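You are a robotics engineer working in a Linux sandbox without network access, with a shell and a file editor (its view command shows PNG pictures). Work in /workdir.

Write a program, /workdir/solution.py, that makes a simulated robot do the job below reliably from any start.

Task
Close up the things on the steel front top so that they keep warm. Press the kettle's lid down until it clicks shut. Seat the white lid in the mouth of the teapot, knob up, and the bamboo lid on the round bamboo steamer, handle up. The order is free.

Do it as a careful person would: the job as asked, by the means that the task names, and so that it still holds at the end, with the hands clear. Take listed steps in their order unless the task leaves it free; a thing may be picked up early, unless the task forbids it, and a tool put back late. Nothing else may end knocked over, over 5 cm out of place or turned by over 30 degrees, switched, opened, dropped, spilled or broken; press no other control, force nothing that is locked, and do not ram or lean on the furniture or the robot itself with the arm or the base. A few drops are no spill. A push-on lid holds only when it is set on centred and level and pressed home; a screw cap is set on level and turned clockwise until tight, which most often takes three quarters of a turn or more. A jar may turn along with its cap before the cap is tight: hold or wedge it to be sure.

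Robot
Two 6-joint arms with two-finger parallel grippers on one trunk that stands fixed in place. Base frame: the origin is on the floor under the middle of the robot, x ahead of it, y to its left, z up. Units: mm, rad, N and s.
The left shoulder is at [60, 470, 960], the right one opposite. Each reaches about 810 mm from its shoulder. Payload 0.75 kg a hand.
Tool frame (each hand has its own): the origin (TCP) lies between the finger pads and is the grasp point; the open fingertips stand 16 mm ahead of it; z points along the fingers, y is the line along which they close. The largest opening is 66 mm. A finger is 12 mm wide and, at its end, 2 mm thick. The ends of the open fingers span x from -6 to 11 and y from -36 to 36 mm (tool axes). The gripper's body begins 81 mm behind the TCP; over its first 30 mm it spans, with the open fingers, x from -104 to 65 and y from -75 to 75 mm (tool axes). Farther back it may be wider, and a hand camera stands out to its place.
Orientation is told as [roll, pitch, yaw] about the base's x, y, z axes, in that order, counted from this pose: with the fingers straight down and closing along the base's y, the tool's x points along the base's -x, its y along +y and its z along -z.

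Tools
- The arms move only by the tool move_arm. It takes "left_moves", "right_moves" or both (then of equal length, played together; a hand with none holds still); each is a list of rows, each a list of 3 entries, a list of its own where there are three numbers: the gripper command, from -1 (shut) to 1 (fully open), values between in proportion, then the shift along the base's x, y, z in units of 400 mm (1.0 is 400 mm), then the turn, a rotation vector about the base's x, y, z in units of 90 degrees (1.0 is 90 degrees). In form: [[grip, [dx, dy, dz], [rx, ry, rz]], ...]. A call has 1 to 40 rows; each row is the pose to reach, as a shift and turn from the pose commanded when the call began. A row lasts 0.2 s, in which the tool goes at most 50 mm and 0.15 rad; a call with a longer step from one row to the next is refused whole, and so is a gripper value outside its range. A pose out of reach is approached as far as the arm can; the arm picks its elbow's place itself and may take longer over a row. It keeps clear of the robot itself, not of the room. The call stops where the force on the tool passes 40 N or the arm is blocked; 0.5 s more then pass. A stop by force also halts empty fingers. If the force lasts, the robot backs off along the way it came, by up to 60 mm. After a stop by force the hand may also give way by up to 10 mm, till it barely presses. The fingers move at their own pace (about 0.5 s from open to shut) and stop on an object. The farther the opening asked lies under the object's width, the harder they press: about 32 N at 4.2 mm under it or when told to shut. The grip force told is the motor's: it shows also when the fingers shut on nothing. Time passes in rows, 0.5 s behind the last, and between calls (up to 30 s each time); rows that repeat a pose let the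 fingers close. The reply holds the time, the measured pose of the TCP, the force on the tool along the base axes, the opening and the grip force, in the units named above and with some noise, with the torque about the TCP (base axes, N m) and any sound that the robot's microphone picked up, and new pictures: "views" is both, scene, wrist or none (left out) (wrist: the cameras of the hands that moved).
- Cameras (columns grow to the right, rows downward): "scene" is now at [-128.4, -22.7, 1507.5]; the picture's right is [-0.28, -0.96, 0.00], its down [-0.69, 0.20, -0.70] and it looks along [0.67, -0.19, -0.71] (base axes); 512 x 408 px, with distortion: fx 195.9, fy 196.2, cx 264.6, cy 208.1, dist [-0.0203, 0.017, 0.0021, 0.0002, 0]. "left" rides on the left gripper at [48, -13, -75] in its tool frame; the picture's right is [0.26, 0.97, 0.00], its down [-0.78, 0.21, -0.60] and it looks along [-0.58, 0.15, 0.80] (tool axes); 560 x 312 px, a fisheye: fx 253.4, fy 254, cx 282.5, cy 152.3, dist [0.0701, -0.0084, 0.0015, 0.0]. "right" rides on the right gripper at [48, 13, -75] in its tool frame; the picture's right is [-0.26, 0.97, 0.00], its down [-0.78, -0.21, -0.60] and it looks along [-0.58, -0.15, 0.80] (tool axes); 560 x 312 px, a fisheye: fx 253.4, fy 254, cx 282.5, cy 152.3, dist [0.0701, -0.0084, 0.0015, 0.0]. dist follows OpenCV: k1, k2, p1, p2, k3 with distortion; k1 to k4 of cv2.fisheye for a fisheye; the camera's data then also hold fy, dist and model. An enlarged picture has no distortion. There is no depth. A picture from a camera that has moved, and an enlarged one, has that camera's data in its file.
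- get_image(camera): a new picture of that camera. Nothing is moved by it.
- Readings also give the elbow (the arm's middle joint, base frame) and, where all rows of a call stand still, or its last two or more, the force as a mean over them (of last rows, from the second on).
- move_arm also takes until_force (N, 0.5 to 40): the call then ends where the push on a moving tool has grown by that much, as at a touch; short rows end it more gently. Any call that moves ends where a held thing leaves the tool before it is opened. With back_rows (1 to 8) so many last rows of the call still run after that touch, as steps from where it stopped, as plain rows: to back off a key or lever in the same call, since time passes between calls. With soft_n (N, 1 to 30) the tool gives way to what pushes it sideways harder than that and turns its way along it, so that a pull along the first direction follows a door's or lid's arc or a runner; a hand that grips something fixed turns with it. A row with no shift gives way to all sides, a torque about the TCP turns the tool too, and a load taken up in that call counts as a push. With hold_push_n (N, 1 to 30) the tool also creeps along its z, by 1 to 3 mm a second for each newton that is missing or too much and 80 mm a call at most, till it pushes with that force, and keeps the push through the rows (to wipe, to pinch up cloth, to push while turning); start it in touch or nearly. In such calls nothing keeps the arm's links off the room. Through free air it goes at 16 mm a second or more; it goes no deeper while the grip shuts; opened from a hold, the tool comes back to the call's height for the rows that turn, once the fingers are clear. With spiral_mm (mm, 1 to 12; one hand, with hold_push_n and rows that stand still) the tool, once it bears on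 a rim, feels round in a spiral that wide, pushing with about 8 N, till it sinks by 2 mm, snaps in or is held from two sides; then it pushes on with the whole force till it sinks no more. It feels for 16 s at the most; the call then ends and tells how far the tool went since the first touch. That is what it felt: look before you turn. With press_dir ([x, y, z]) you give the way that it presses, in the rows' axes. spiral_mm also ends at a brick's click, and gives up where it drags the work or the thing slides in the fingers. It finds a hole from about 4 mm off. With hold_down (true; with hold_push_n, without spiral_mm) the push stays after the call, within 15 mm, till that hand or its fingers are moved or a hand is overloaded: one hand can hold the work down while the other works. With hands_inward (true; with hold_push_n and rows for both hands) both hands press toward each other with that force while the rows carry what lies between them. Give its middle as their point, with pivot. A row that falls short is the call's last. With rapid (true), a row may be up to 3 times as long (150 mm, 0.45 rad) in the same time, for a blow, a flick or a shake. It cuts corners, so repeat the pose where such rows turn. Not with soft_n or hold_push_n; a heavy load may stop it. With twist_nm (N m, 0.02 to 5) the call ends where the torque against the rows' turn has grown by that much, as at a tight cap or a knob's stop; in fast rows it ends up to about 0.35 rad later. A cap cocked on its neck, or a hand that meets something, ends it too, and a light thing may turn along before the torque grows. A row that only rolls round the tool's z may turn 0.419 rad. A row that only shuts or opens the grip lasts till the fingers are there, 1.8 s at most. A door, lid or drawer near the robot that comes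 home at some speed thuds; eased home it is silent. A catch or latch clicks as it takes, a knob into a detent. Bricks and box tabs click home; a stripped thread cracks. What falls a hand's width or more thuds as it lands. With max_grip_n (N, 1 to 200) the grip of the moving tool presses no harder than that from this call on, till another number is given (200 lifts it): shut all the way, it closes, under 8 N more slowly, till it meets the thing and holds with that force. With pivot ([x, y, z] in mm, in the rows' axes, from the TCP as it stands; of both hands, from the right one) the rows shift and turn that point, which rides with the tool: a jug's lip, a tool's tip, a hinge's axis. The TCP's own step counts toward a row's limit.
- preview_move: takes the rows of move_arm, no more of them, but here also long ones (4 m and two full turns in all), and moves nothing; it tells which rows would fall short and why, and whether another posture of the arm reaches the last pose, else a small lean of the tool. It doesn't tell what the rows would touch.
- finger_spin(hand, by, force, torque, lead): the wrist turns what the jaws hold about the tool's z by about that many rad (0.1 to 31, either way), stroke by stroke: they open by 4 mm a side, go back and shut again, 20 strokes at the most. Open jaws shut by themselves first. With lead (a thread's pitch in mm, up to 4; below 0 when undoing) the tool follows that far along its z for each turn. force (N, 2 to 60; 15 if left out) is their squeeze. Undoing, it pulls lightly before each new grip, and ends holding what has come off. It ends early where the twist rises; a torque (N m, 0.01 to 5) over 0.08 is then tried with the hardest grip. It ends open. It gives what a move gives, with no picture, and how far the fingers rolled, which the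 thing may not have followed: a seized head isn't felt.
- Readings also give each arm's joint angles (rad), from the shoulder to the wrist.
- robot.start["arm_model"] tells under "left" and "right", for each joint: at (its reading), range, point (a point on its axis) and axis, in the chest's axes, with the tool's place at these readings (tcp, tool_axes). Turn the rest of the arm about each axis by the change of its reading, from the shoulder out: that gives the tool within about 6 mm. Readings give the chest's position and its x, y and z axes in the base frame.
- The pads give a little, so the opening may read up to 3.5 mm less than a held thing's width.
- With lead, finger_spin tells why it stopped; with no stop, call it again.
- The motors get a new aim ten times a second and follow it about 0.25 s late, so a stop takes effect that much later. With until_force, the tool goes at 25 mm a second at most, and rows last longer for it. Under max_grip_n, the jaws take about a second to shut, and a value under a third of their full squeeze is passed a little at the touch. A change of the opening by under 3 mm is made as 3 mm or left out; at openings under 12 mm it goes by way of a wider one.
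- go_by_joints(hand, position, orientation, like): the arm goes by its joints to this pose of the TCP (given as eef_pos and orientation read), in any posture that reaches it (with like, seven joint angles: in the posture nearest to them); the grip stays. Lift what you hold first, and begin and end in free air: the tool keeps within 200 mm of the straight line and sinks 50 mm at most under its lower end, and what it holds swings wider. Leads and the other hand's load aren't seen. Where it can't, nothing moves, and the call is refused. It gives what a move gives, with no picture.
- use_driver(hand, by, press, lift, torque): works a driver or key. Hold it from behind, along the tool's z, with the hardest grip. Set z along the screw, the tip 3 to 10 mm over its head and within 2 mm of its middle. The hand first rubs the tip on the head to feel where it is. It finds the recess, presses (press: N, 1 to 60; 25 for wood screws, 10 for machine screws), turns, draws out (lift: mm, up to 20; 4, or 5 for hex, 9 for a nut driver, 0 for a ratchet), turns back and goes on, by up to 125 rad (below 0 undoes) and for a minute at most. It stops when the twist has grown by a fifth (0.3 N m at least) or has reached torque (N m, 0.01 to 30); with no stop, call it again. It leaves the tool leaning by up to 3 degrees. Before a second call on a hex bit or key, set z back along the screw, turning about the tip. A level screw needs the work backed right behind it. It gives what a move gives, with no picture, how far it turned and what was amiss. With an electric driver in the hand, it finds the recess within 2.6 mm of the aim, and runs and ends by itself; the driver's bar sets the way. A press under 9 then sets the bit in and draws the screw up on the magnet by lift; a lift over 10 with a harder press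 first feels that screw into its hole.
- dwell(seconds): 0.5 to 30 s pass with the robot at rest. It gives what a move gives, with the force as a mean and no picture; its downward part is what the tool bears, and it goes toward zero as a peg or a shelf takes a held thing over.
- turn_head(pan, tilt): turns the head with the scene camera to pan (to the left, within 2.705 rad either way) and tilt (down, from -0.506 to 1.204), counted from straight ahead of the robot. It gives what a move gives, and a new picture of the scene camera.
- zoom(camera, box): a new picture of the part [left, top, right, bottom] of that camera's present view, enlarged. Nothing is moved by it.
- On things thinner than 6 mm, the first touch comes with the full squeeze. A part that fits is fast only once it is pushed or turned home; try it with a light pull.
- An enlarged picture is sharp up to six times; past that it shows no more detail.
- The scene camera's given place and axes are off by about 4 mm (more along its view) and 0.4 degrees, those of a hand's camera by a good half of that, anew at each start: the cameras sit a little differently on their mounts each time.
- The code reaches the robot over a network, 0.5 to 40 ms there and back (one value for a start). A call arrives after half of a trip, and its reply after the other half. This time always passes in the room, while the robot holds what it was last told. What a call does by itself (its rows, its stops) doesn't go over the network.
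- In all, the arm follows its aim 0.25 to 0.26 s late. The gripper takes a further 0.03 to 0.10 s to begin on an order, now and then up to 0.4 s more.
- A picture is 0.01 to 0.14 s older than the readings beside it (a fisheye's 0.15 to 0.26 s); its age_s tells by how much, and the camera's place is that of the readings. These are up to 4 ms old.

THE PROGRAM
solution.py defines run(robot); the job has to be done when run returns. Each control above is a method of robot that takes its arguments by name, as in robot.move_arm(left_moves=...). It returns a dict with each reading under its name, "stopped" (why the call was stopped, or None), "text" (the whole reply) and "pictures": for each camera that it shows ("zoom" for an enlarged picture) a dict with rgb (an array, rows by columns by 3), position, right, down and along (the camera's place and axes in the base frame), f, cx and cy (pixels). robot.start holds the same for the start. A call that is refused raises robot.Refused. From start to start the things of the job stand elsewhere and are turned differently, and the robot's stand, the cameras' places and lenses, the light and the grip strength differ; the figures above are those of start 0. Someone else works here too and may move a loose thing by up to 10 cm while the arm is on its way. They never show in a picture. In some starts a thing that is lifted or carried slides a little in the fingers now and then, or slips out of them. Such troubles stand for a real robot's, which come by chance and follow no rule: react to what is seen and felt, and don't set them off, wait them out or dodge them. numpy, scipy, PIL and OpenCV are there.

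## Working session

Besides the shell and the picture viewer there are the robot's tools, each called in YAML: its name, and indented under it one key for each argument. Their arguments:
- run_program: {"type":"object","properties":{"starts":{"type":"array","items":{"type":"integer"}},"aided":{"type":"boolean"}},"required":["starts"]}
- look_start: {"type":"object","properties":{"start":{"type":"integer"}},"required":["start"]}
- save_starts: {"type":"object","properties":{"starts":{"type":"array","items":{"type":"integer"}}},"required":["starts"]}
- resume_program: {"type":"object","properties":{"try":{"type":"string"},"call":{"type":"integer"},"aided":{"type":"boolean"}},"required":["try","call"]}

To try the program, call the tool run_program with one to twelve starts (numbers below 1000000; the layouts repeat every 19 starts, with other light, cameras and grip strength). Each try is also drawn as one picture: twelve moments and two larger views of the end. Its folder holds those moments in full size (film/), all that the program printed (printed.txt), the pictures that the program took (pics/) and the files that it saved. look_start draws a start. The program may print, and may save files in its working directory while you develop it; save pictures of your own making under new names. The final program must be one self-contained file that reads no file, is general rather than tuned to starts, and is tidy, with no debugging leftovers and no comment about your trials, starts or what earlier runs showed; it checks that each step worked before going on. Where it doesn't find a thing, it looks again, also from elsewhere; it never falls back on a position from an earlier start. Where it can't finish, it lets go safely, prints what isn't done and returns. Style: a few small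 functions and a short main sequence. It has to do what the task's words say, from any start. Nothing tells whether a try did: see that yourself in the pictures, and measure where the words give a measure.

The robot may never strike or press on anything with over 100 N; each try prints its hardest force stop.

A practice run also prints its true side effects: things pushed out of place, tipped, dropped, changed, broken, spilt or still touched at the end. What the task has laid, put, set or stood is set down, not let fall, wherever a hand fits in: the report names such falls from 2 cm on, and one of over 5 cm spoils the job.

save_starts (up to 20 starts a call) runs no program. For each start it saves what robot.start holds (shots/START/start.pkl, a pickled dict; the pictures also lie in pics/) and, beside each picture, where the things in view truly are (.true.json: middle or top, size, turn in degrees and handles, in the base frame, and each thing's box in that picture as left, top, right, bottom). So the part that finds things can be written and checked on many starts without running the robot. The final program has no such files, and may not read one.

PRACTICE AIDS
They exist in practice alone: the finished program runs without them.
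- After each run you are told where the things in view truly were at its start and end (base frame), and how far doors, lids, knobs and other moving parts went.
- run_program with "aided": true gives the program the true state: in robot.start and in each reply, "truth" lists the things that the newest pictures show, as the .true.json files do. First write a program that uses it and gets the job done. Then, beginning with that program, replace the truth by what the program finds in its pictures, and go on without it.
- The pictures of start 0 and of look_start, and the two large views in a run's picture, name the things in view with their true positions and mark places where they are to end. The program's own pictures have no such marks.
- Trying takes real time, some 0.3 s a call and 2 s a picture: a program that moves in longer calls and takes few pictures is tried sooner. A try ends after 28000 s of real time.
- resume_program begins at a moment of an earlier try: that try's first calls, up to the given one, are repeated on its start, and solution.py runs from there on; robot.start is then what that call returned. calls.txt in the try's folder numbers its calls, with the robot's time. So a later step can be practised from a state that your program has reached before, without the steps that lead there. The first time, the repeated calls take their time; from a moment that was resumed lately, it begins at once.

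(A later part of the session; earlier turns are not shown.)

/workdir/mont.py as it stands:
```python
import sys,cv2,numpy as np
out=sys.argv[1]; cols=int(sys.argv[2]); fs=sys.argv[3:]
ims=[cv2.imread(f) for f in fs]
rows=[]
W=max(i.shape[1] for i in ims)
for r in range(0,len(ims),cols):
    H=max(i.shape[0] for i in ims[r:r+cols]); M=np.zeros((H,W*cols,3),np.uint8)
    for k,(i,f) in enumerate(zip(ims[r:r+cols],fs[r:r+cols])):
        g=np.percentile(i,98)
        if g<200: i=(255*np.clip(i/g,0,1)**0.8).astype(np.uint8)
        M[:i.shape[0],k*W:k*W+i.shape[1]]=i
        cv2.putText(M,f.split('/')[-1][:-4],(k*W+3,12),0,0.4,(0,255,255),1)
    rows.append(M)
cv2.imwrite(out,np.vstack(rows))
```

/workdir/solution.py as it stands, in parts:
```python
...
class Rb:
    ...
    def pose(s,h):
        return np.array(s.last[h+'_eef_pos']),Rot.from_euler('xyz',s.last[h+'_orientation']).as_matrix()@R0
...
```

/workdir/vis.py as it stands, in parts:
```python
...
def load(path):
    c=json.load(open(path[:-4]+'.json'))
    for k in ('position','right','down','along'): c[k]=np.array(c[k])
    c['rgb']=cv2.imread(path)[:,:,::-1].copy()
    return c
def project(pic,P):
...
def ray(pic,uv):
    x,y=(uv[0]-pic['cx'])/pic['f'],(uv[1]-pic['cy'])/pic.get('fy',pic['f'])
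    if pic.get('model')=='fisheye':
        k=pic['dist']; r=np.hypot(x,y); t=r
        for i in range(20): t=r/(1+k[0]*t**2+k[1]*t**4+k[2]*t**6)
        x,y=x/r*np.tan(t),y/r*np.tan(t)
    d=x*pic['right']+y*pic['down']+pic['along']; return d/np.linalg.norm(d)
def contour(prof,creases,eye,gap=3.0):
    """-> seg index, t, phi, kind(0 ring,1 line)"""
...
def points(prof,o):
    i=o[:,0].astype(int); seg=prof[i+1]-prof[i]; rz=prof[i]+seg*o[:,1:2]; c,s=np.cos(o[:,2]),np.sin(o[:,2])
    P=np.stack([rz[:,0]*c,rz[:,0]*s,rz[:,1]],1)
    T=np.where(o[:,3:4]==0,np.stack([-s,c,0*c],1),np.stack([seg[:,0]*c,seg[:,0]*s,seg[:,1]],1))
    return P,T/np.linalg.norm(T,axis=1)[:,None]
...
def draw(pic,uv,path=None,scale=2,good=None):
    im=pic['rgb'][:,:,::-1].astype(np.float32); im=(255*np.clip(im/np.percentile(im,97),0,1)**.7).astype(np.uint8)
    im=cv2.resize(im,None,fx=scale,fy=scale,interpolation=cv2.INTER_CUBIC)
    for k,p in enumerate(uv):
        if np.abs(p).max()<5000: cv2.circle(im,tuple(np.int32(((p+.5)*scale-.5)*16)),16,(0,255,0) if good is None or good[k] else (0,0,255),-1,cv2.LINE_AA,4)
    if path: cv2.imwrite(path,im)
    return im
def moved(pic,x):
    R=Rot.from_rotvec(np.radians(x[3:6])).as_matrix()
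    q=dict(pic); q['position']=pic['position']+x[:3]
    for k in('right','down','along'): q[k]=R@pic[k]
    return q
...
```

```bash
cd /workdir; cat > kin.py <<'E'
import numpy as np, pickle
from scipy.spatial.transform import Rotation as Rot
np.set_printoptions(precision=2,suppress=True,linewidth=170)
R0=np.diag([-1.,1,-1])
JJ=[0,1,3,4,5,6]
def fk(m,q):
    R=np.eye(3); t=np.array([0,0,960.]); ax=[]; pt=[]
    for j in JJ:
        a=np.array(m['axis'][j]); a=a/np.linalg.norm(a); p=np.array(m['point'][j]); ax.append(R@a); pt.append(R@p+t)
        Q=Rot.from_rotvec(a*(q[j]-m['at'][j])).as_matrix(); t=t+R@(p-Q@p); R=R@Q
    P=R@np.array(m['tcp'])+t; ax=np.array(ax); pt=np.array(pt)
    return P,R@np.array(m['tool_axes']).T,np.vstack([np.cross(ax,P-pt).T,ax.T]),pt
if __name__=='__main__':
    import sys
    st=pickle.load(open('shots/3/start.pkl','rb')); h='left'; m=st['arm_model'][h]
    log=pickle.load(open('runs/006_start3/log.pkl','rb'))
    p=np.array(st[h+'_eef_pos']); R=Rot.from_euler('xyz',st[h+'_orientation']).as_matrix()@R0
    qp=None
    for n,name,k,r in log:
        if name=='move_arm':
            row=k[h+'_moves'][-1]; p=p+np.array(row[1])*400; R=Rot.from_rotvec(np.array(row[2])*np.pi/2).as_matrix()@R
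        q=np.array(r[h+'_joint angles']); P,Rf,J,_=fk(m,q)
        pm=np.array(r[h+'_eef_pos']); Rm=Rot.from_euler('xyz',r[h+'_orientation']).as_matrix()@R0
        e=np.linalg.solve(J,np.r_[p-pm,Rot.from_matrix(R@Rm.T).as_rotvec()])
        tau=J.T@np.r_[np.array(r[h+'_contact_force'])/1000,r[h+'_wrist_torque']]
        print(n,'dq',np.round((q-qp)[JJ]*1000).astype(int) if qp is not None else q,'e',np.round(e*1000).astype(int),'tau',tau,'fk',np.round(P-pm,1)); qp=q
E
python3 kin.py | sed 's/  */ /g'
```

```text
1 dq [ 0.9 -0.44 0. 1.57 -0.22 1.74 0.58] e [-15 3 -12 15 -12 -14] tau [-0.12 1.38 4.3 0.53 2.32 -0.05] fk [ 0.2 0.4 -0.1]
2 dq [ 126 812 -697 -194 -299 145] e [ -7 -20 26 11 -29 -2] tau [-2.2 2.77 5.88 0.32 4.51 0.01] fk [0.4 0.5 0.5]
3 dq [-195 222 93 54 -361 -63] e [-13 -20 13 19 -26 -19] tau [-1.4 2.48 6.34 0.35 4.99 0.04] fk [ 0.1 -0.2 0.6]
4 dq [ 0 1 -2 0 -2 0] e [-12 -21 12 19 -21 -19] tau [-1.36 1.96 5.84 0.26 4.74 -0.02] fk [-0.1 -0.4 1.4]
5 dq [0 2 0 0 0 0] e [-12 -22 15 18 -23 -18] tau [-0.66 1.78 5.13 0.37 4.13 -0.01] fk [-0.3 -0.4 0. ]
6 dq [ 0 0 -2 0 0 -2] e [-12 -23 18 18 -23 -16] tau [-0.68 1.27 3.89 0.26 3.19 0.02] fk [-0.5 -0.4 0.3]
7 dq [ -6 5 -14 6 2 -9] e [-11 -22 19 16 -20 -12] tau [-1.19 2.5 6.43 0.38 4.73 -0.04] fk [0.1 0.3 0.9]
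8 dq [-1 6 -5 1 0 -3] e [-11 -22 17 17 -19 -15] tau [-1.49 2.5 6.51 0.36 4.88 0.02] fk [-0.4 -0.2 -0. ]
9 dq [-4 1 -5 2 0 -5] e [-10 -17 9 17 -16 -15] tau [-1.05 2.53 6.49 0.42 4.83 -0.01] fk [-0. -0.1 1.2]
10 dq [-3 4 -5 2 2 -4] e [-10 -12 2 18 -14 -16] tau [-1.65 2.34 6.45 0.3 4.9 0.04] fk [-0.1 -0.1 0.1]
11 dq [0 0 0 0 0 0] e [ -7 -19 14 15 -18 -11] tau [-0.78 0.3 1.24 -0.08 1.03 0.01] fk [-0.2 -0.1 0.1]
12 dq [1 0 8 0 0 2] e [ -5 -26 16 12 -20 -7] tau [ 0.69 -2.51 -4.16 -0.26 -2.66 0.02] fk [-0. -0.1 0.2]
13 dq [ 2 0 7 -2 0 5] e [ -6 -34 24 12 -25 -6] tau [ 0.77 -2.67 -4.35 -0.26 -2.71 0.02] fk [ 0.2 0.7 -0.1]
14 dq [ 4 0 9 -2 -4 5] e [ -5 -39 24 12 -23 -6] tau [ 1.4 -2.18 -4.88 -0.17 -3.42 0. ] fk [-0.3 -0.2 0. ]
15 dq [ 3 0 11 -3 -2 5] e [ -7 -45 25 12 -26 -8] tau [ 1.34 -1.94 -5.27 -0.2 -3.84 0.04] fk [ 0.4 0.3 -0.6]
16 dq [ 4 -2 14 -4 -7 6] e [ -6 -51 22 13 -22 -9] tau [ 1.29 -1.26 -5.92 -0.29 -4.71 0.02] fk [-0.3 -0.5 0.4]
17 dq [-2 0 0 0 0 -2] e [-11 -39 2 18 -17 -18] tau [0.08 3.6 2.87 0.38 1.01 0. ] fk [ 0.2 -0. 0.4]
18 dq [ -7 0 -28 7 9 -12] e [-10 -25 5 17 -17 -14] tau [-1.07 3.65 5.86 0.39 3.71 -0.02] fk [0.1 0.3 0.4]
19 dq [0 0 0 0 0 0] e [ -8 -28 12 13 -18 -9] tau [-0.7 1.88 3.3 0.22 2.09 -0.01] fk [-0.1 0.3 0. ]
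20 dq [0 0 0 0 0 0] e [ -6 -31 17 12 -20 -6] tau [ 0.89 -1.61 -3.87 -0.18 -2.89 0.02] fk [-0.1 0.3 0. ]
21 dq [2 0 5 0 0 2] e [ -7 -35 17 14 -22 -9] tau [ 0.49 -2.56 -5.1 -0.42 -3.48 0.01] fk [-0.5 -0.2 0.2]
22 dq [ 1 0 5 -1 0 1] e [ -6 -38 18 12 -23 -7] tau [ 1.06 -1.6 -5.18 -0.23 -3.97 0.03] fk [-0.4 -0. 0.2]
23 dq [ 0 0 2 0 -2 0] e [ -6 -37 16 12 -22 -8] tau [ 1.77 -0.77 -3.98 0.08 -3.27 0. ] fk [-0.3 -0.2 -0.4]
24 dq [ 0 0 7 0 -5 0] e [ -9 -45 23 12 -25 -9] tau [ 2.03 -1.73 -5.44 -0.03 -4.13 0.04] fk [-0.3 -0.2 -0.2]
25 dq [-1 -2 10 0 -5 0] e [-11 -51 22 12 -23 -9] tau [ 1.64 -1.43 -5.64 -0.21 -4.4 0. ] fk [-0.1 -0.1 1. ]
26 dq [-4 0 14 0 -7 0] e [-10 -57 21 13 -21 -9] tau [ 2.08 -1.09 -6.25 -0.13 -5.07 0.04] fk [0. 0.2 0.4]
27 dq [-2 -7 9 0 -4 0] e [-11 -57 22 14 -23 -12] tau [ 2.13 -0.26 -5.76 -0.03 -4.96 0.03] fk [0.3 0.1 1.1]
28 dq [ 0 0 -2 0 2 0] e [ -8 -51 13 13 -20 -10] tau [-0.62 4.32 3.62 0.36 1.22 0.02] fk [0.3 0.2 1. ]
29 dq [ 0 0 -3 0 2 0] e [ -6 -42 1 15 -13 -11] tau [-0.67 3.69 3.65 0.37 1.51 0.01] fk [0.2 0.1 0.4]
30 dq [ 2 0 -7 0 3 0] e [ -4 -36 0 13 -14 -9] tau [-0.22 3.98 4.22 0.55 1.89 0. ] fk [-0.4 -0.2 -0.3]
31 dq [ 4 0 -12 0 7 0] e [ -6 -29 0 14 -16 -9] tau [-1.09 3.71 4.8 0.42 2.59 0.01] fk [-0.1 -0.1 -0. ]
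32 dq [ 1 0 -14 0 7 0] e [ -6 -21 -2 14 -14 -9] tau [-0.85 2.98 5.26 0.5 3.37 -0.02] fk [0.4 0.4 0.4]
33 dq [ 2 0 -7 0 4 0] e [ -4 -14 -4 12 -13 -7] tau [-1.39 2.69 5.63 0.38 3.88 0.01] fk [ 0. 0.4 -0.1]
34 dq [ 0 0 3 0 -4 2] e [ -9 -28 16 15 -22 -11] tau [ 1.08 -2.31 -4.13 -0.19 -2.66 0.02] fk [-0.1 -0.3 0.3]
35 dq [ -5 0 23 0 -14 0] e [ -9 -43 18 14 -19 -11] tau [ 1.52 -2.07 -5.42 -0.22 -3.87 0.05] fk [-0.2 -0.2 0.2]
36 dq [0 0 5 0 0 0] e [ -7 -39 9 13 -16 -10] tau [ 0.58 -0.28 -3.15 -0.19 -2.7 -0. ] fk [-0.4 -0.2 -0.4]
37 dq [ 0 -1 0 0 0 0] e [ -6 -34 0 15 -11 -11] tau [-0.05 1.13 -0.21 0.02 -0.74 0.01] fk [-0.5 -0.2 0.1]
38 dq [ 0 0 -5 0 2 0] e [ -5 -31 0 13 -12 -10] tau [-0.98 3.48 4.66 0.39 2.59 0.02] fk [-0.4 -0.3 0.1]
39 dq [ 2 0 -4 0 2 0] e [ -6 -28 -1 15 -13 -11] tau [-1.28 3.28 4.96 0.34 2.96 0. ] fk [-0.3 -0.3 -0. ]
40 dq [ 0 0 -1 0 2 0] e [ -5 -26 -2 13 -10 -9] tau [-1.48 2.74 3.96 0.2 2.3 0.03] fk [-0.5 0.1 -0.6]
41 dq [ 0 0 -7 0 5 0] e [ -5 -27 -2 14 -11 -11] tau [-1.32 3.38 5.16 0.34 3.13 0.04] fk [-0.5 -0.3 -0.1]
42 dq [ 0 0 -11 0 9 -2] e [ -6 -27 3 16 -13 -13] tau [-1.2 3.52 5.16 0.27 3.08 0. ] fk [-0.4 -0. 0.2]
43 dq [ 0 0 -5 0 5 -1] e [ -6 -26 0 17 -12 -14] tau [-0.85 2.24 3.32 0.14 1.95 -0.01] fk [-0. 0. -0.1]
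44 dq [ 0 0 -18 1 12 -4] e [ -6 -26 10 17 -17 -13] tau [-1.01 2.89 5.43 0.35 3.67 -0.01] fk [0. 0.3 0.1]
45 dq [ 0 0 0 0 -3 0] e [ -6 -26 18 15 -21 -10] tau [ 0.06 -1.96 -2.74 -0.37 -1.52 -0. ] fk [-0. 0.3 0.1]
46 dq [ 0 0 2 0 -6 0] e [ -6 -27 23 14 -23 -8] tau [ 1.01 -2.94 -3.97 -0.2 -2.24 0.01] fk [0.1 0.1 0.5]
47 dq [ 0 0 9 0 -8 2] e [ -6 -25 17 13 -18 -7] tau [ 0.55 -2.83 -3.91 -0.32 -2.2 -0.01] fk [0.3 0. 0.2]
48 dq [ 0 0 5 0 -4 2] e [ -6 -26 21 11 -22 -5] tau [ 0.63 -2.73 -3.75 -0.26 -2.09 0.03] fk [ 0. -0.1 0.4]
49 dq [ 0 0 12 -1 -9 1] e [ -6 -28 18 13 -20 -7] tau [ 1.24 -2.97 -4.37 -0.14 -2.58 0.04] fk [-0. 0.1 0.6]
50 dq [ 0 0 13 -4 -8 9] e [ -6 -27 11 13 -17 -10] tau [ 1.28 -2.51 -4.44 -0.13 -2.83 0.02] fk [-0.1 0.1 0. ]
51 dq [ 0 0 0 0 5 -2] e [ -6 -26 -3 18 -9 -17] tau [-1.23 3.65 5.04 0.31 2.88 0.05] fk [0.1 0.2 0.1]
52 dq [ 0 0 -18 4 16 -7] e [ -6 -26 -1 17 -12 -14] tau [-1.22 3.51 5.24 0.29 3.17 0.01] fk [-0. -0. 0.5]
53 dq [0 0 0 0 0 0] e [ -6 -26 4 16 -16 -12] tau [ 0.23 -0.47 -0.85 -0.08 -0.41 0.02] fk [-0. -0. 0.1]
54 dq [0 0 0 0 0 0] e [ -6 -26 8 14 -19 -10] tau [ 0.19 -0.2 0.33 0.06 0.57 0.01] fk [-0.1 0.1 0.1]
55 dq [ 0 0 0 0 -4 0] e [ -6 -27 13 15 -21 -10] tau [ 0.33 -1.06 -1.2 -0.07 -0.46 -0.02] fk [-0. -0.2 0.2]
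56 dq [ 0 0 2 0 -5 2] e [ -6 -26 12 14 -17 -10] tau [-0.02 -2.2 -4. -0.45 -2.51 -0. ] fk [ 0. -0. 0.2]
57 dq [1 0 2 0 0 0] e [ -7 -26 10 14 -16 -11] tau [ 0.74 -2.46 -3.7 -0.19 -2.16 0. ] fk [-0.4 -0.3 -0.2]
58 dq [ 0 1 -82 12 84 -30] e [ -6 -16 -27 19 5 -19] tau [-1.2 3.11 4.67 0.19 3.03 -0.02] fk [-0.4 -0.1 0.1]
59 dq [ 0 0 -4 0 3 -1] e [ -8 -19 -18 20 -4 -20] tau [-0.62 3.18 4.17 0.29 2.46 -0.02] fk [-0.2 0.2 -0.2]
60 dq [ 0 -1 89 -12 -85 33] e [ -7 -27 9 14 -21 -11] tau [ 1.01 -2.09 -4.65 -0.24 -3.25 -0.01] fk [ 0.2 -0.1 0.3]
61 dq [ 0 0 5 -2 -4 1] e [ -8 -27 5 14 -18 -13] tau [ 0.84 -2.26 -4.54 -0.26 -3. 0.02] fk [ 0.3 0.2 -0. ]
62 dq [ 2 1 -113 16 98 -38] e [ -9 -16 -3 17 -11 -14] tau [-1.32 2.55 5.71 0.22 4.36 -0.01] fk [-0.1 -0.2 -0.3]
63 dq [ 0 0 -2 0 0 0] e [ -9 -15 -3 17 -11 -15] tau [-1. 2.64 5.33 0.29 3.94 0. ] fk [-0. -0.4 0. ]
64 dq [ -2 -1 107 -13 -93 32] e [ -8 -26 12 12 -20 -7] tau [ 1.15 -2.15 -4.12 -0.1 -2.71 0.04] fk [ 0.4 0.7 -0.2]
65 dq [ 0 0 1 0 -1 0] e [ -9 -27 11 14 -20 -9] tau [ 0.76 -2.92 -4.5 -0.29 -2.69 0.02] fk [0.4 0.4 0. ]
66 dq [0 0 0 0 0 0] e [ -8 -28 14 12 -22 -6] tau [ 0.86 -1.8 -3.62 -0.15 -2.39 0.01] fk [0.2 0.4 0.2]
67 dq [0 0 0 0 0 0] e [ -8 -28 12 12 -21 -7] tau [ 0.99 -1.68 -3.21 -0.09 -2.08 -0.02] fk [0.3 0.3 0.3]
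68 dq [0 0 2 0 0 0] e [ -8 -28 11 12 -21 -7] tau [ 0.45 -1.32 -2.93 -0.19 -1.97 0. ] fk [ 0. 0.5 -0.4]
```

```bash
cd /workdir; cat > m2.py <<'E'
from vis import *
A='runs/005_start2/pics/'
x=np.array([-2.3,0.5,2.3,-0.16,0.5,0.14])
def hit(c,uv,n,p):
    d=ray(c,uv); n=np.array(n,float); return c['position']+d*((p-c['position'])@n)/(d@n)
c=moved(load(A+'006_zoom.png'),x); piv=np.array([510,248,999.])
a=np.radians(81.8); u=np.array([0,np.cos(a),np.sin(a)]); n=np.array([0,-np.sin(a),np.cos(a)])
for uv in ((254,105),(300,1),(380,228),(358,240),(300,225),(270,170),(384,170),(350,55),(372,110)):
    P=hit(c,uv,n,piv+n*2)-piv; print('lid',uv,P[0].round(1),(P@u).round(1))
for uv in ((90,245),(130,278),(200,312),(300,297),(260,165),(190,190),(130,235)):
    print('rim',uv,hit(c,uv,[0,0,1],np.array([0,0,996.]))-[510,305,800])
c=moved(load(A+'007_zoom.png'),x)
for uv in ((308,90),(368,82),(415,93),(440,125),(473,210),(465,245),(398,278),(308,125),(368,115),(402,132),(440,220),(390,245)):
    print('handle',uv,hit(c,uv,[1,0,0],piv)-[510,305,800])
K=([(0,0),(78,0),(78,14),(77,16),(58,193),(59,196),(55,196),(55,100),(0,100)],[2,6])
for k,(f,pos,x0) in enumerate(((A+'007_zoom.png',(510,307,800),x),('runs/003_start3/pics/001_zoom.png',(560,307,800),np.array([2,-1,-1,0,0,-.12])))):
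    c=moved(load(f),x0); prof=np.array(K[0],float); P,T=points(prof,contour(prof,K[1],c['position']-pos)); draw(c,project(c,P+pos),f'/tmp/k{k}.png',1.6)
c=moved(load(A+'004_zoom.png'),np.array([-3.95,2.04,0.99,-0.05,0.67,-0.11])); y=np.radians(85); e=np.array([np.cos(y),np.sin(y),0]); m=np.array([-e[1],e[0],0]); o=np.array([427,-399,800.])
W=np.array([(-23,33),(-17,48),(-14,51),(14,51),(17,48),(23,33)]); W=np.vstack([np.linspace(W[i],W[i+1],6) for i in range(5)])
P=np.vstack([o+np.outer(W[:,0],e)+np.outer(W[:,1],[0,0,1])+s*m for s in(-4,4)])
im=draw(c,project(c,P),None,5); cv2.imwrite('/tmp/k2.png',im[650:1000,950:1600])
c=moved(load('runs/003_start3/pics/004_zoom.png'),np.array([2.54,-2.49,-1.47,0.12,0.17,-0.16])); y=np.radians(166); e=np.array([np.cos(y),np.sin(y),0]); m=np.array([-e[1],e[0],0]); o=np.array([541,-428,800.])
P=np.vstack([o+np.outer(W[:,0],e)+np.outer(W[:,1],[0,0,1])+s*m for s in(-4,4)])
im=draw(c,project(c,P),None,5); cv2.imwrite('/tmp/k3.png',im[800:1150,1000:1600])
E
python3 m2.py; python3 mont.py m.png 2 /tmp/k?.png
```

```text
lid (254, 105) -49.9 107.6
lid (300, 1) 37.9 104.3
lid (380, 228) -10.2 0.2
lid (358, 240) -35.3 14.3
lid (300, 225) -72.1 56.5
lid (270, 170) -68.0 85.4
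lid (384, 170) 25.2 9.4
lid (350, 55) 56.2 60.0
lid (372, 110) 47.2 31.8
rim (90, 245) [ -1.58  84.26 196.  ]
rim (130, 278) [-29.42  57.49 196.  ]
rim (200, 312) [-58.54  17.47 196.  ]
rim (300, 297) [-53.62 -27.74 196.  ]
rim (260, 165) [ 54.16  14.58 196.  ]
rim (190, 190) [ 37.12  45.91 196.  ]
rim (130, 235) [  3.89  66.62 196.  ]
handle (308, 90) [  0.   -59.18 192.52]
handle (368, 82) [  0.   -95.13 195.09]
handle (415, 93) [   0.   -120.22  183.65]
handle (440, 125) [   0.   -129.09  156.18]
handle (473, 210) [   0.  -133.5   78.7]
handle (465, 245) [   0.   -121.29   45.59]
handle (398, 278) [  0.   -69.66  18.41]
handle (308, 125) [  0.   -51.16 164.89]
handle (368, 115) [  0.   -88.38 169.08]
handle (402, 132) [   0.   -104.99  152.93]
handle (440, 220) [   0.   -110.33   71.97]
handle (390, 245) [  0.   -72.59  52.17]
```

View /workdir/m.png

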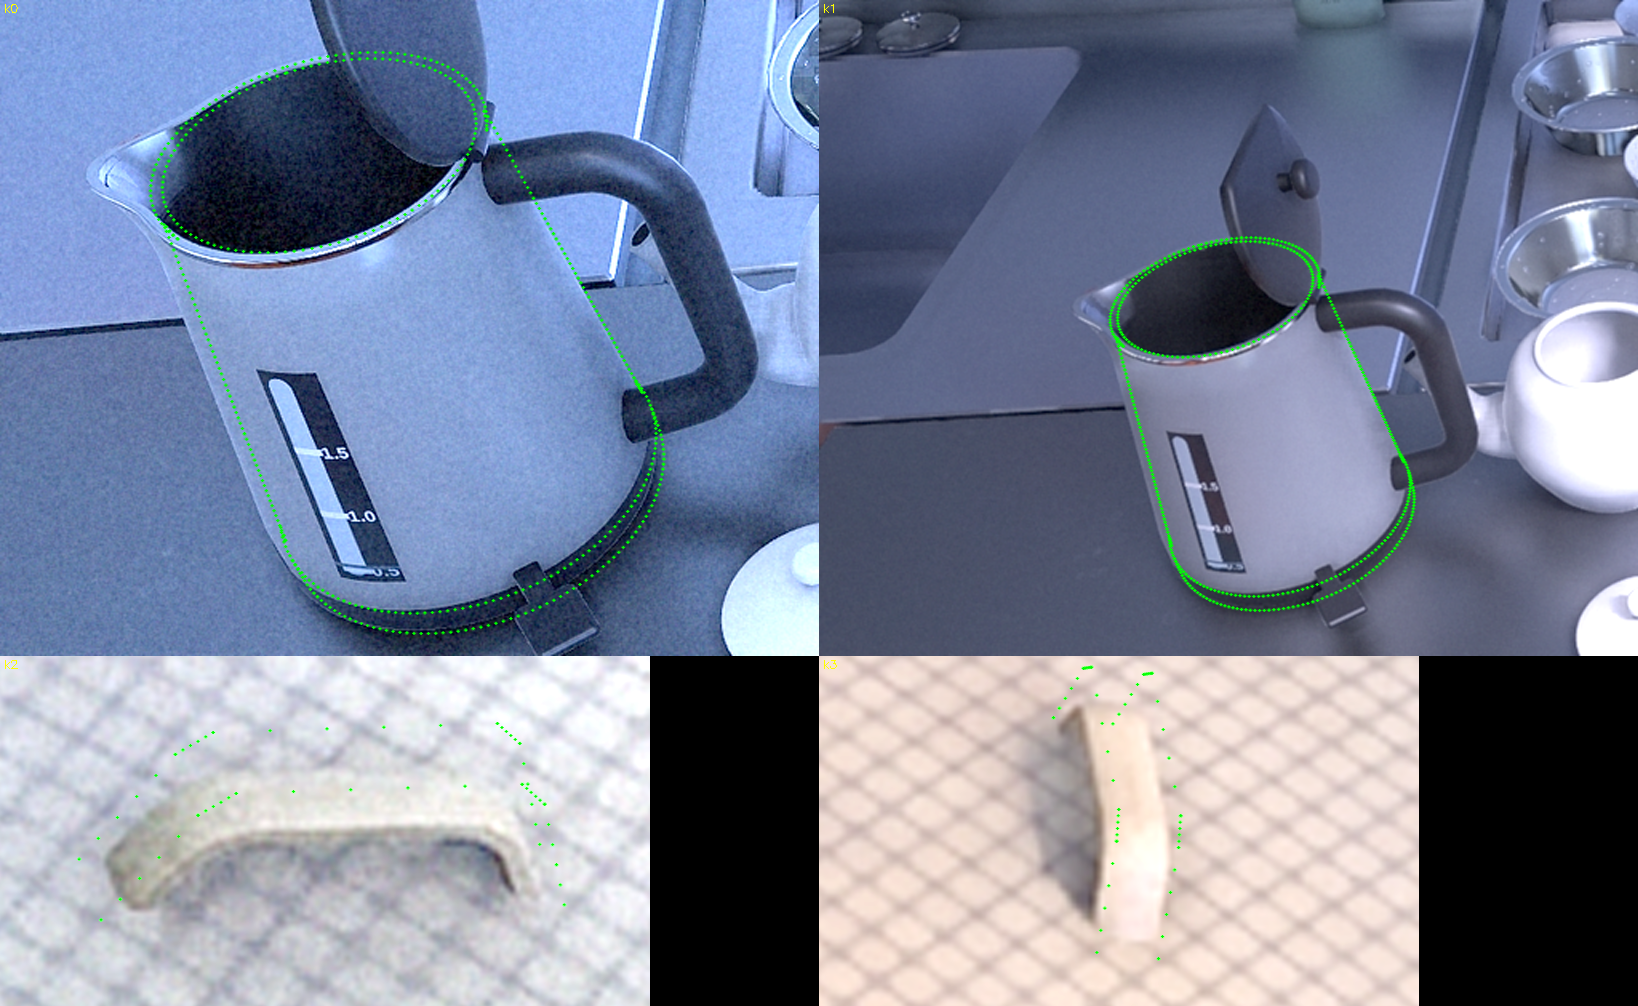

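```bash
cd /workdir; cat > core_v.py <<'E'
import cv2
import numpy as np
from scipy.spatial.transform import Rotation

TOP = 800.0                       # height of the steel top
UP = np.array([0.0, 0.0, 1.0])


def spin(vector):
    return Rotation.from_rotvec(vector).as_matrix()


def unit(vectors):
    return vectors / (np.linalg.norm(vectors, axis=-1, keepdims=True) + 1e-12)


def swing(a, b):
    """The shortest rotation that takes direction a to direction b."""
    axis = np.cross(a, b)
    return spin(unit(axis) * np.arctan2(np.linalg.norm(axis), a @ b))


class Shape:
    """A round body given by its (radius, height) profile, with thin parts as wires."""

    def __init__(self, profile, creases=(), wires=()):
        self.profile, self.creases = np.array(profile, float), creases
        self.wires = [np.array(wire, float) for wire in wires]
        self.radius, self.height = self.profile.max(axis=0)
        section = np.vstack([self.profile, [-5, self.profile[-1, 1]], [-5, self.profile[0, 1]]])
        solid = cv2.fillPoly(np.zeros((1000, 500), np.uint8), [np.int32((section + 10) * 4 + .5)], 1)
        self.solid = cv2.erode(solid, np.ones((5, 5), np.uint8))

    def hides(self, points, eye):
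        """Which points the body hides from the eye (all in the body's frame)."""
        rays = points[:, None] + unit(eye - points)[:, None] * np.arange(2, 220, 2.0)[:, None]
        rows = np.clip((rays[..., 2] + 10) * 4 + .5, 0, 999).astype(int)
        cols = np.clip((np.hypot(rays[..., 0], rays[..., 1]) + 10) * 4 + .5, 0, 499).astype(int)
        return self.solid[rows, cols].any(axis=1)

    def rings(self, eye, gap):
        """Points and tangents of the round body's outline and creases."""
        steps = np.diff(self.profile, axis=0)
        normals = unit(steps[:, ::-1] * [1, -1])
        away, bearing = np.hypot(*eye[:2]), np.arctan2(eye[1], eye[0])
        rows = []
        for i, ((r, z), (nr, nz)) in enumerate(zip(self.profile, normals)):
            if i and r:
                angles = np.arange(-np.pi, np.pi, gap / r)
                sight = np.stack([away * np.cos(angles) - r, np.full_like(angles, eye[2] - z)])
                before, after = normals[i - 1:i + 1] @ sight
                seen = (before * after < 0) | ((i in self.creases) & (before > 0))
                rows += [(r, z, a, 0, 0, 1) for a in angles[seen]]
            if nr > 0 and abs(cosine := (r - nz * (eye[2] - z) / nr) / away) < 1:
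                count = int(np.linalg.norm(steps[i]) / gap + .7)
                rows += [(*(self.profile[i] + steps[i] * (k + .5) / count), side * np.arccos(cosine), *steps[i], 0)
                         for k in range(count) for side in (1, -1)]
        r, z, angles, dr, dz, around = np.array(rows).T
        c, s = np.cos(angles + bearing), np.sin(angles + bearing)
        return np.stack([r * c, r * s, z], 1), np.stack([dr * c - around * s, dr * s + around * c, dz], 1)

    def strands(self, gap):
        """Points and tangents of the wires."""
        rows = [np.r_[a + (b - a) * (k + .5) / count, b - a] for wire in self.wires for a, b in zip(wire, wire[1:])
                for count in [int(np.linalg.norm(b - a) / gap + 1)] for k in range(count)]
        return np.hsplit(np.reshape(rows, (-1, 6)), 2)


class Thing:
    """A shape with the middle of its foot at place, turned by axes."""

    def __init__(self, shape, place, axes=np.eye(3), match=0.0):
        self.shape, self.place, self.axes, self.match = shape, np.array(place, float), axes, match

    @property
    def tilt(self):
        return np.degrees(np.arccos(min(self.axes[2, 2], 1)))

    def local(self, points):
        return (points - self.place) @ self.axes

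    def outline(self, eye, gap, body=True, wires=False, behind=()):
        """The visible outline as points and tangents in the base frame."""
        parts = [self.shape.rings(self.local(eye), gap)] * body + [self.shape.strands(gap)] * wires
        points, tangents = (np.vstack(part) @ self.axes.T for part in zip(*parts))
        points += self.place
        for other in (self, *behind):
            seen = ~other.shape.hides(other.local(points), other.local(eye))
            points, tangents = points[seen], tangents[seen]
        return points, unit(tangents)


class View:
    """A picture with its camera's pose."""

    def __init__(self, picture):
        self.picture, self.cache = picture, {}
        self.eye = np.array(picture['position'], float)
        self.axes = np.array([picture['right'], picture['down'], picture['along']], float).T
        self.size = np.array(picture['rgb'].shape[1::-1])

    def turn(self, rotation, centre):
        self.eye, self.axes = centre + rotation @ (self.eye - centre), rotation @ self.axes

    def project(self, points):
        p = self.picture
        x, y, z = np.moveaxis((points - self.eye) @ self.axes, -1, 0)
        r = np.hypot(x, y) + 1e-9
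        bent = np.arctan2(r, z) if p.get('model') == 'fisheye' else r / np.maximum(z, 1e-3)
        k1, k2, k3, _, *_ = p.get('dist', np.zeros(4))
        bent = bent * (1 + k1 * bent ** 2 + k2 * bent ** 4 + k3 * bent ** 6 * (p.get('model') == 'fisheye')) / r
        return np.stack([p['cx'] + p['f'] * x * bent, p['cy'] + p.get('fy', p['f']) * y * bent], -1)

    def scale(self, place):
        """Pixels per millimetre at a place."""
        return self.picture['f'] / np.linalg.norm(place - self.eye)

    def trace(self, points, tangents):
        """Pixels and unit normals of an outline, and which of them lie in the picture."""
        pixels = self.project(points)
        normals = unit(self.project(points + .1 * tangents) - pixels)[..., ::-1] * [-1, 1]
        return pixels, normals, np.all((pixels > 2) & (pixels < self.size - 3), axis=-1)

    def slopes(self, pixels, normals, blur):
        """The colour slope across and along an outline, in units of the picture's grain."""
        if blur not in self.cache:
            image = cv2.GaussianBlur(np.sqrt(self.picture['rgb'] + np.float32(10)), (0, 0), blur)
            gx, gy = cv2.Sobel(image, -1, 1, 0), cv2.Sobel(image, -1, 0, 1)
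            grain = np.median(np.sqrt((gx ** 2 + gy ** 2).sum(-1))) + .1 / blur
            self.cache[blur] = gx / grain, gy / grain
        gx, gy = (cv2.remap(g, np.float32(pixels), None, cv2.INTER_LINEAR) for g in self.cache[blur])
        nx, ny = np.float32(normals[..., :1]), np.float32(normals[..., 1:])
        return np.linalg.norm(gx * nx + gy * ny, axis=-1), np.linalg.norm(gx * ny - gy * nx, axis=-1)

    def support(self, points, tangents, blur):
        """How well edges bear out each of several outlines, from 0 to 1."""
        pixels, normals, inside = self.trace(points, tangents)
        across, along = self.slopes(pixels, normals, blur)
        votes = np.tanh(np.maximum(across - 2 * along, 0) / 3) * inside
        return votes.sum(-1) / np.maximum(inside.sum(-1), .6 * inside.shape[-1])

    def edges(self, pixels, normals, reach):
        """Offset and weight of the likeliest edge near each outline pixel."""
        offsets = np.arange(-reach, reach + .1, .5)
        probes = pixels[:, None] + normals[:, None] * offsets[:, None]
        across, along = self.slopes(probes, normals[:, None], 1.2 if reach < 5 else 2.0)
        left, mid, right = across[:, :-2], across[:, 1:-1], across[:, 2:]
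        strength = np.maximum(mid - 2 * along[:, 1:-1], 0) * ((mid > left) & (mid >= right))
        best = np.arange(len(pixels)), np.argmax(np.sqrt(strength) * np.exp(-(offsets[1:-1] / reach) ** 2), axis=1)
        shift = np.clip((left - right)[best] / np.minimum((left - 2 * mid + right)[best], -1e-6), -1, 1) / 4
        return offsets[1:-1][best[1]] + shift, np.tanh(strength[best] / 2.5)


def fit(view, guess, slack, reach=8, **parts):
    """Pull a thing's outline onto the picture's edges; slack is the spread of x, y, z (mm) and tilt (degrees)."""
    prior = 4 / np.r_[slack[:3], np.radians([slack[3], slack[3]])] ** 2
    state, thing = np.zeros(5), guess
    gap = max(3 / view.scale(guess.place), 1)
    for span in [reach] * 2 + [s for s in (6, 5, 4, 3, 2.5, 2, 2) if s <= reach]:
        points, tangents = thing.outline(view.eye, gap, **parts)
        pixels, normals, inside = view.trace(points, tangents)
        if inside.sum() < 20:
            return Thing(guess.shape, guess.place, guess.axes)
        points, pixels, normals = points[inside], pixels[inside], normals[inside]
        offsets, weights = view.edges(pixels, normals, span)
        pull = np.stack([((view.project(points + .01 * e) - pixels) * normals).sum(1) * 100 for e in np.eye(3)], 1)
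        jacobian = np.hstack([pull, np.cross(points - thing.place, pull)[:, :2]])
        step = np.zeros(5)
        for _ in range(5):
            weighted = jacobian.T * weights / (1 + ((offsets - jacobian @ step) * 4 / span) ** 2)
            step = np.linalg.solve(weighted @ jacobian + np.diag(prior), weighted @ offsets - prior * state)
        state = state + step
        match = (weights * (abs(offsets - jacobian @ step) < 1.2)).sum() / max(len(points), .6 * len(inside))
        thing = Thing(guess.shape, guess.place + state[:3], spin([*state[3:], 0]) @ guess.axes, match)
    return thing


def sweep(view, guess, shifts, blur, **parts):
    """The support for a thing's outline at each shift from the guess."""
    points, tangents = guess.outline(view.eye, max(guess.shape.radius / 15, 2), **parts)
    return view.support(points + shifts[:, None], tangents, blur)


def grid(half, step):
    line = np.arange(-half, half + step / 2, step)
    return np.array([(x, y, 0) for x in line for y in line])


def peaks(places, scores, apart, count):
    chosen = []
    for i in np.argsort(-scores)[:3000]:
        if len(chosen) < count and all(np.linalg.norm(places[i] - other) > apart for other in chosen):
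            chosen.append(places[i])
    return chosen


def seek(view, guess, half, slack, tries=3, **parts):
    """Fit a thing that lies within half (mm) of the guess."""
    step = half / 14
    shifts = grid(half, step)
    blur = 2.0 if step * view.scale(guess.place) < 3.5 else 3.5
    starts = peaks(shifts, sweep(view, guess, shifts, blur, **parts), 2.5 * step, tries)
    return max((fit(view, Thing(guess.shape, guess.place + s, guess.axes), slack, **parts) for s in starts),
               key=lambda thing: thing.match)

E
cat > shapes.py <<'E'
STRAP = [(-21, 38), (-16, 49), (-13, 51), (13, 51), (16, 49), (21, 38)]
WHITE_LID = Shape([(0, 0), (36.5, 0), (36.5, 7.5), (42, 7.5), (43, 8.5), (42.7, 10.2), (27.6, 17.8), (15, 21.3), (6.8, 23.2), (5, 26.3), (5.2, 29), (9.3, 33), (9.4, 36), (8.2, 38.8), (6.5, 40), (0, 40)])
TEAPOT = Shape([(0, 0), (42.8, 0), (47.5, 5.5), (59.5, 25.2), (68.5, 46), (70, 68.8), (64.8, 90.2), (58.9, 104.4), (43, 115), (42, 118.2), (40.2, 119), (38.5, 117.5), (39.5, 111.8), (60, 70), (0, 10)], creases=[11])
BAMBOO_LID = Shape([(0, 0), (90, 0), (90, 9), (100, 9), (100, 30), (96.3, 31.8), (60, 36), (0, 39)], wires=[[(x, y, z) for x, z in STRAP] for y in (-4, 4)])
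STEAMER = Shape([(0, 0), (100, 0), (100, 12), (98.5, 13), (98.5, 58), (100, 59), (100, 70), (99, 71), (92.4, 71), (92, 20), (0, 20)], creases=[8])

E
cat > core_m.py <<'E'

TOOL_DOWN = np.diag([-1.0, 1.0, -1.0])


def aim(heading, tilt):
    """Tool axes for fingers that lean from straight down by tilt toward heading (rad)."""
    return Rotation.from_euler('yz', [-tilt, heading]).as_matrix() @ TOOL_DOWN


class Arm:
    def __init__(self, robot, side):
        self.robot, self.side = robot, side
        self.reading, self.grip = robot.start, 1.0
        self.lean = np.eye(3)         # how the hand truly stands against its readings

    def read(self, name):
        return np.array(self.reading[f'{self.side}_{name}'])

    @property
    def place(self):
        return self.read('eef_pos')

    @property
    def axes(self):
        return self.lean @ Rotation.from_euler('xyz', self.read('orientation')).as_matrix() @ TOOL_DOWN

    def shift(self, shift, turn=np.zeros(3), pace=30.0, rest=0, **options):
        count = int(np.clip(np.ceil(max(np.linalg.norm(shift) / pace, np.linalg.norm(turn) / .11)), 1, 40 - rest))
        parts = np.minimum(np.arange(1, count + rest + 1) / count, 1)
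        rows = [[self.grip, (k * np.array(shift) / 400).tolist(), (k * turn / (np.pi / 2)).tolist()] for k in parts]
        self.reading = self.robot.move_arm(**{f'{self.side}_moves': rows}, **options)
        return self.reading

    def go(self, place, axes=None, within=None, pace=30.0, **options):
        axes = self.axes if axes is None else axes
        gain, last = 1.0, np.inf
        for _ in range(12):
            self.shift(gain * (place - self.place), Rotation.from_matrix(axes @ self.axes.T).as_rotvec(), pace, **options)
            miss = np.linalg.norm((place - self.place) * [1, 1, .5])
            if self.reading['stopped'] or within is None or miss < within:
                break
            gain, last = (min(gain + .75, 2.5) if .7 * last < miss < 5 else 1.0), miss
        return not self.reading['stopped']

    def set_grip(self, width, **options):
        self.grip = width / 33 - 1
        self.shift(np.zeros(3), **options)

    def view(self):
        view = View(self.robot.get_image(camera=self.side)['pictures'][self.side])
        view.turn(self.lean, self.place)
        return view

    def close_view(self, wide, place, half):
        centre, size = wide.project(place), half * wide.scale(place)
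        box = np.r_[np.maximum(centre - size, 0), np.minimum(centre + size, wide.size)]
        view = View(self.robot.zoom(camera=self.side, box=[int(v) for v in box])['pictures']['zoom'])
        view.turn(self.lean, self.place)
        return view

    def level(self, thing):
        """Take a thing that stands upright as the measure of the hand's lean."""
        fix = swing(thing.axes[:, 2], UP)
        self.lean = fix @ self.lean
        return Thing(thing.shape, self.place + fix @ (thing.place - self.place), fix @ thing.axes, thing.match)


def head_zoom(robot, head, place, half):
    centre, size = head.project(place), half * head.scale(place) * np.array([1.25, 1])
    box = np.r_[np.maximum(centre - size, 0), np.minimum(centre + size, head.size)]
    return View(robot.zoom(camera='scene', box=[int(v) for v in box])['pictures']['zoom'])

E
cat > dev.py <<'E'

import pickle, json
np.set_printoptions(precision=1,suppress=True,linewidth=160)
class Logged:
    def __init__(s,robot):
        s.r=robot; s.start=robot.start; s.Refused=robot.Refused; s.n=0; s.log=[]; s.truth={t['name']:t for t in robot.start.get('truth',[])}; s.f=open('moves.txt','w')
    def __getattr__(s,name):
        def call(**k):
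            r=getattr(s.r,name)(**k); s.n+=1
            for t in r.get('truth',[]) or []: s.truth[t['name']]=t
            s.log.append((s.n,name,k,{a:b for a,b in r.items() if a!='pictures'})); pickle.dump(s.log,open('log.pkl','wb'))
            for c,p in (r.get('pictures') or {}).items():
                cv2.imwrite(f'c{s.n:03d}.png',p['rgb'][:,:,::-1]); json.dump({a:(np.array(b).tolist()) for a,b in p.items() if a!='rgb'},open(f'c{s.n:03d}.json','w'))
            extra=[l for l in r['text'].split('\n') if not l.startswith(('left_','right_','time_s','chest','head','left joints','right joints'))]
            line=f'{s.n} {name} '
            for h in ('left','right'):
                if h+'_moves' in k:
                    row=k[h+'_moves'][-1]
                    line+=f"{h} n{len(k[h+'_moves'])} g{row[0]:.2f} d{np.array(row[1])*400} w{np.array(row[2])*90} -> {r[h+'_eef_pos']} {np.degrees(r[h+'_orientation'])} F{r[h+'_contact_force']} w{r[h+'_grip_width']}/{r[h+'_gripper_force']} "
            line+=f"{ {a:b for a,b in k.items() if not a.endswith('moves')} or ''} {r['stopped'] or ''} {extra if name not in ('zoom','get_image') and extra else ''}"
            if r.get('truth') and name in('zoom','get_image'): line+=' '.join(f"{t['name']}:{t['centre']}/{t.get('tilt',t.get('now'))}" for t in r['truth'] if 'lid' in t['name'] or t['name'] in('teapot','bamboo steamer'))
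            s.f.write(' '.join(line.split())+'\n'); s.f.flush()
            return r
        return call
    def note(s,*a):
        print(s.n,*a); s.f.write('   # '+' '.join(str(x) for x in a)+'\n'); s.f.flush()
def desc(t): return f"{t.place} tilt {t.tilt:.1f} {t.axes[:2,2]*57.3} match {t.match:.2f}"
E
cat > e4.py <<'E'
def run(robot):
    robot=Logged(robot); T=robot.truth; N=robot.note
    head=View(robot.start['pictures']['scene']); L,R=Arm(robot,'left'),Arm(robot,'right')
    foot=lambda n:np.r_[T[n]['centre'][:2],TOP]
    def look(arm,th,half=20):
        t=seek(arm.view(),th,half,(10,10,8,4)); N('look',desc(t)); t=arm.level(t); N('  ->',desc(t),'lean',np.degrees(Rotation.from_matrix(arm.lean).as_rotvec())); return t
    def pick(arm,th,h,heading,tilt,open_):
        ax=aim(heading,tilt); fw=np.array([np.cos(heading),np.sin(heading),0])
        arm.grip=1
        arm.go(th.place+UP*(h+150)-fw*70,ax)
        arm.go(th.place+UP*(h+45)-fw*70,ax,3); th=look(arm,th)
        arm.grip=open_/33-1
        arm.go(th.place+UP*(h+22)-fw*25,ax,2); th=look(arm,th,10)
        arm.go(th.place+UP*(h+10),ax,1.5,pace=8); 
        arm.go(th.place+UP*h,ax,1,pace=4); t2=look(arm,th,10)
        arm.set_grip(0); N('grip',arm.read('grip_width'),arm.read('gripper_force'))
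        t=seek(arm.view(),t2,8,(5,5,5,5)); N('held',desc(t),t.place-arm.place)
        p=arm.place; arm.go(p+UP*60,pace=8); t.place+=arm.place-p
        t=seek(arm.view(),t,8,(5,5,5,5)); N('lifted',desc(t),t.place-arm.place)
        return t
    wl=pick(L,Thing(WHITE_LID,foot('teapot lid')),42,0,np.radians(40),45)
    L.go(np.array([380,60,980.]),pace=15,within=2)
    R.go(np.array([380,-250,1100.]),aim(np.radians(60),np.radians(40)))
    R.go(np.array([380,-90,935.]),aim(np.radians(90),np.radians(50)),3)
    v=R.view(); R.close_view(v,L.place-UP*25,65)
    R.go(np.array([380,-90,980.]),aim(np.radians(90),np.radians(45)),3)
    v=R.view(); R.close_view(v,L.place-UP*25,65)
    R.go(np.array([380,-300,1050.]),aim(0,.3))
    yaw=np.radians((T['steamer lid']['yaw']+90)%180-90)
    bl=pick(R,Thing(BAMBOO_LID,foot('steamer lid')),60,yaw,np.radians(20),36)
    R.go(R.place+UP*80,pace=15)
    R.go(np.array([380,-250,1010.]),aim(0,np.radians(20)),2,pace=15)
    head_zoom(robot,head,R.place-UP*40,130)
    L.go(np.array([380,60,940.]),aim(np.radians(-80),np.radians(40)),3,pace=15)
    L.go(np.array([380,0,940.]),aim(np.radians(-80),np.radians(55)),3,pace=15)
    v=L.view(); L.close_view(v,R.place-UP*40,130)
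E
cat core_v.py shapes.py core_m.py dev.py e4.py > solution.py; python3 -c "import solution"
```

```text
(no output)
```

run_program:
  starts: [3]
  aided: true

```text
start 3: the program ran to its end; ended at 89 s after 90 calls; force stops 0; side effects: teapot lid is still touched; steamer lid is still touched; picture: runs/007_start3/film.png
truly, at the start (base frame, mm): kettle lid middle [561.0, 257.0, 1056.0], turned to 81.8 degrees (shut 0.0, open 82.0); teapot lid middle [437.0, 65.0, 820.0], turned -113.0 degrees; teapot middle [590.0, 94.0, 859.0], turned -90.0 degrees; steamer lid middle [541.0, -428.0, 826.0], turned 166.0 degrees; bamboo steamer middle [509.0, -163.0, 836.0], turned 0.0 degrees
truly, at the end (base frame, mm): kettle lid middle [561.0, 257.0, 1056.0], turned to 81.8 degrees (shut 0.0, open 82.0); teapot lid middle [379.0, -6.0, 920.0], turned 167.0 degrees; teapot middle [590.0, 94.0, 859.0], turned -90.0 degrees; steamer lid middle [380.0, -248.0, 974.0], turned -178.0 degrees; bamboo steamer middle [509.0, -163.0, 836.0], turned 0.0 degrees; kettle switch middle [463.0, 255.0, 822.0], turned to 0.0 degrees (shut 0.0, open 14.0); kettle middle [560.0, 279.0, 898.0], turned -90.0 degrees; purple cloth middle [735.0, -379.0, 797.0], its own corners [[674.0, -307.0, 801.0], [672.0, -313.0, 804.0], [670.0, -315.0, 807.0], [682.0, -307.0, 810.0]], 25% lying open
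truly, parts that move: kettle lid turns from 0 (shut) to 82 (open) degrees: 81.8 at the start, 81.8 to 81.8 on the way, 81.8 at the end; kettle switch turns from 0 (shut) to 14 (open) degrees: 0 at the start, 0 to 0 on the way, 0 at the end
4 look [438.8  69.2 792.5] tilt 0.6 [ 0.4 -0.4] match 0.79
4   -> [439.4  68.5 793. ] tilt 0.0 [ 0. -0.] match 0.79 lean [-0.4 -0.4  0. ]
12 look [440.8  66.7 797.3] tilt 0.3 [-0.1  0.3] match 0.91
12   -> [440.6  67.  797.2] tilt 0.0 [-0.  0.] match 0.91 lean [-0.2 -0.2 -0. ]
21 look [441.3  67.9 796.9] tilt 0.1 [0.1 0.1] match 0.85
21   -> [441.3  68.  796.9] tilt 0.0 [0. 0.] match 0.85 lean [-0.1 -0.3 -0. ]
22 grip 18.1 21.1
23 held [441.1  64.9 796.8] tilt 0.1 [0.  0.1] match 0.74 [ -0.8  -2.1 -42.3]
25 lifted [437.5  69.4 833.1] tilt 1.9 [ 1.3 -1.3] match 0.75 [ -2.   -1.1 -42.2]
47 look [ 535.8 -430.3  801.8] tilt 0.6 [0.6 0.1] match 0.72
47   -> [ 536.9 -430.2  802.5] tilt 0.0 [0. 0.] match 0.72 lean [ 0.1 -0.6  0. ]
54 look [ 539.4 -428.7  804.2] tilt 0.1 [0. 0.] match 0.61
54   -> [ 539.5 -428.6  804.2] tilt 0.0 [0. 0.] match 0.61 lean [ 0.1 -0.7 -0. ]
68 look [ 538.8 -428.   804.2] tilt 0.5 [0.5 0. ] match 0.61
68   -> [ 539.3 -428.   804.2] tilt 0.0 [0. 0.] match 0.61 lean [ 0.1 -1.1 -0. ]
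69 grip 7.3 21.1
70 held [ 539.1 -429.   804.1] tilt 0.1 [0.  0.1] match 0.57 [ -0.8  -0.6 -62. ]
72 lifted [ 539.2 -429.8  856.4] tilt 1.0 [0.9 0.4] match 0.58 [ -2.1  -0.7 -62. ]
```

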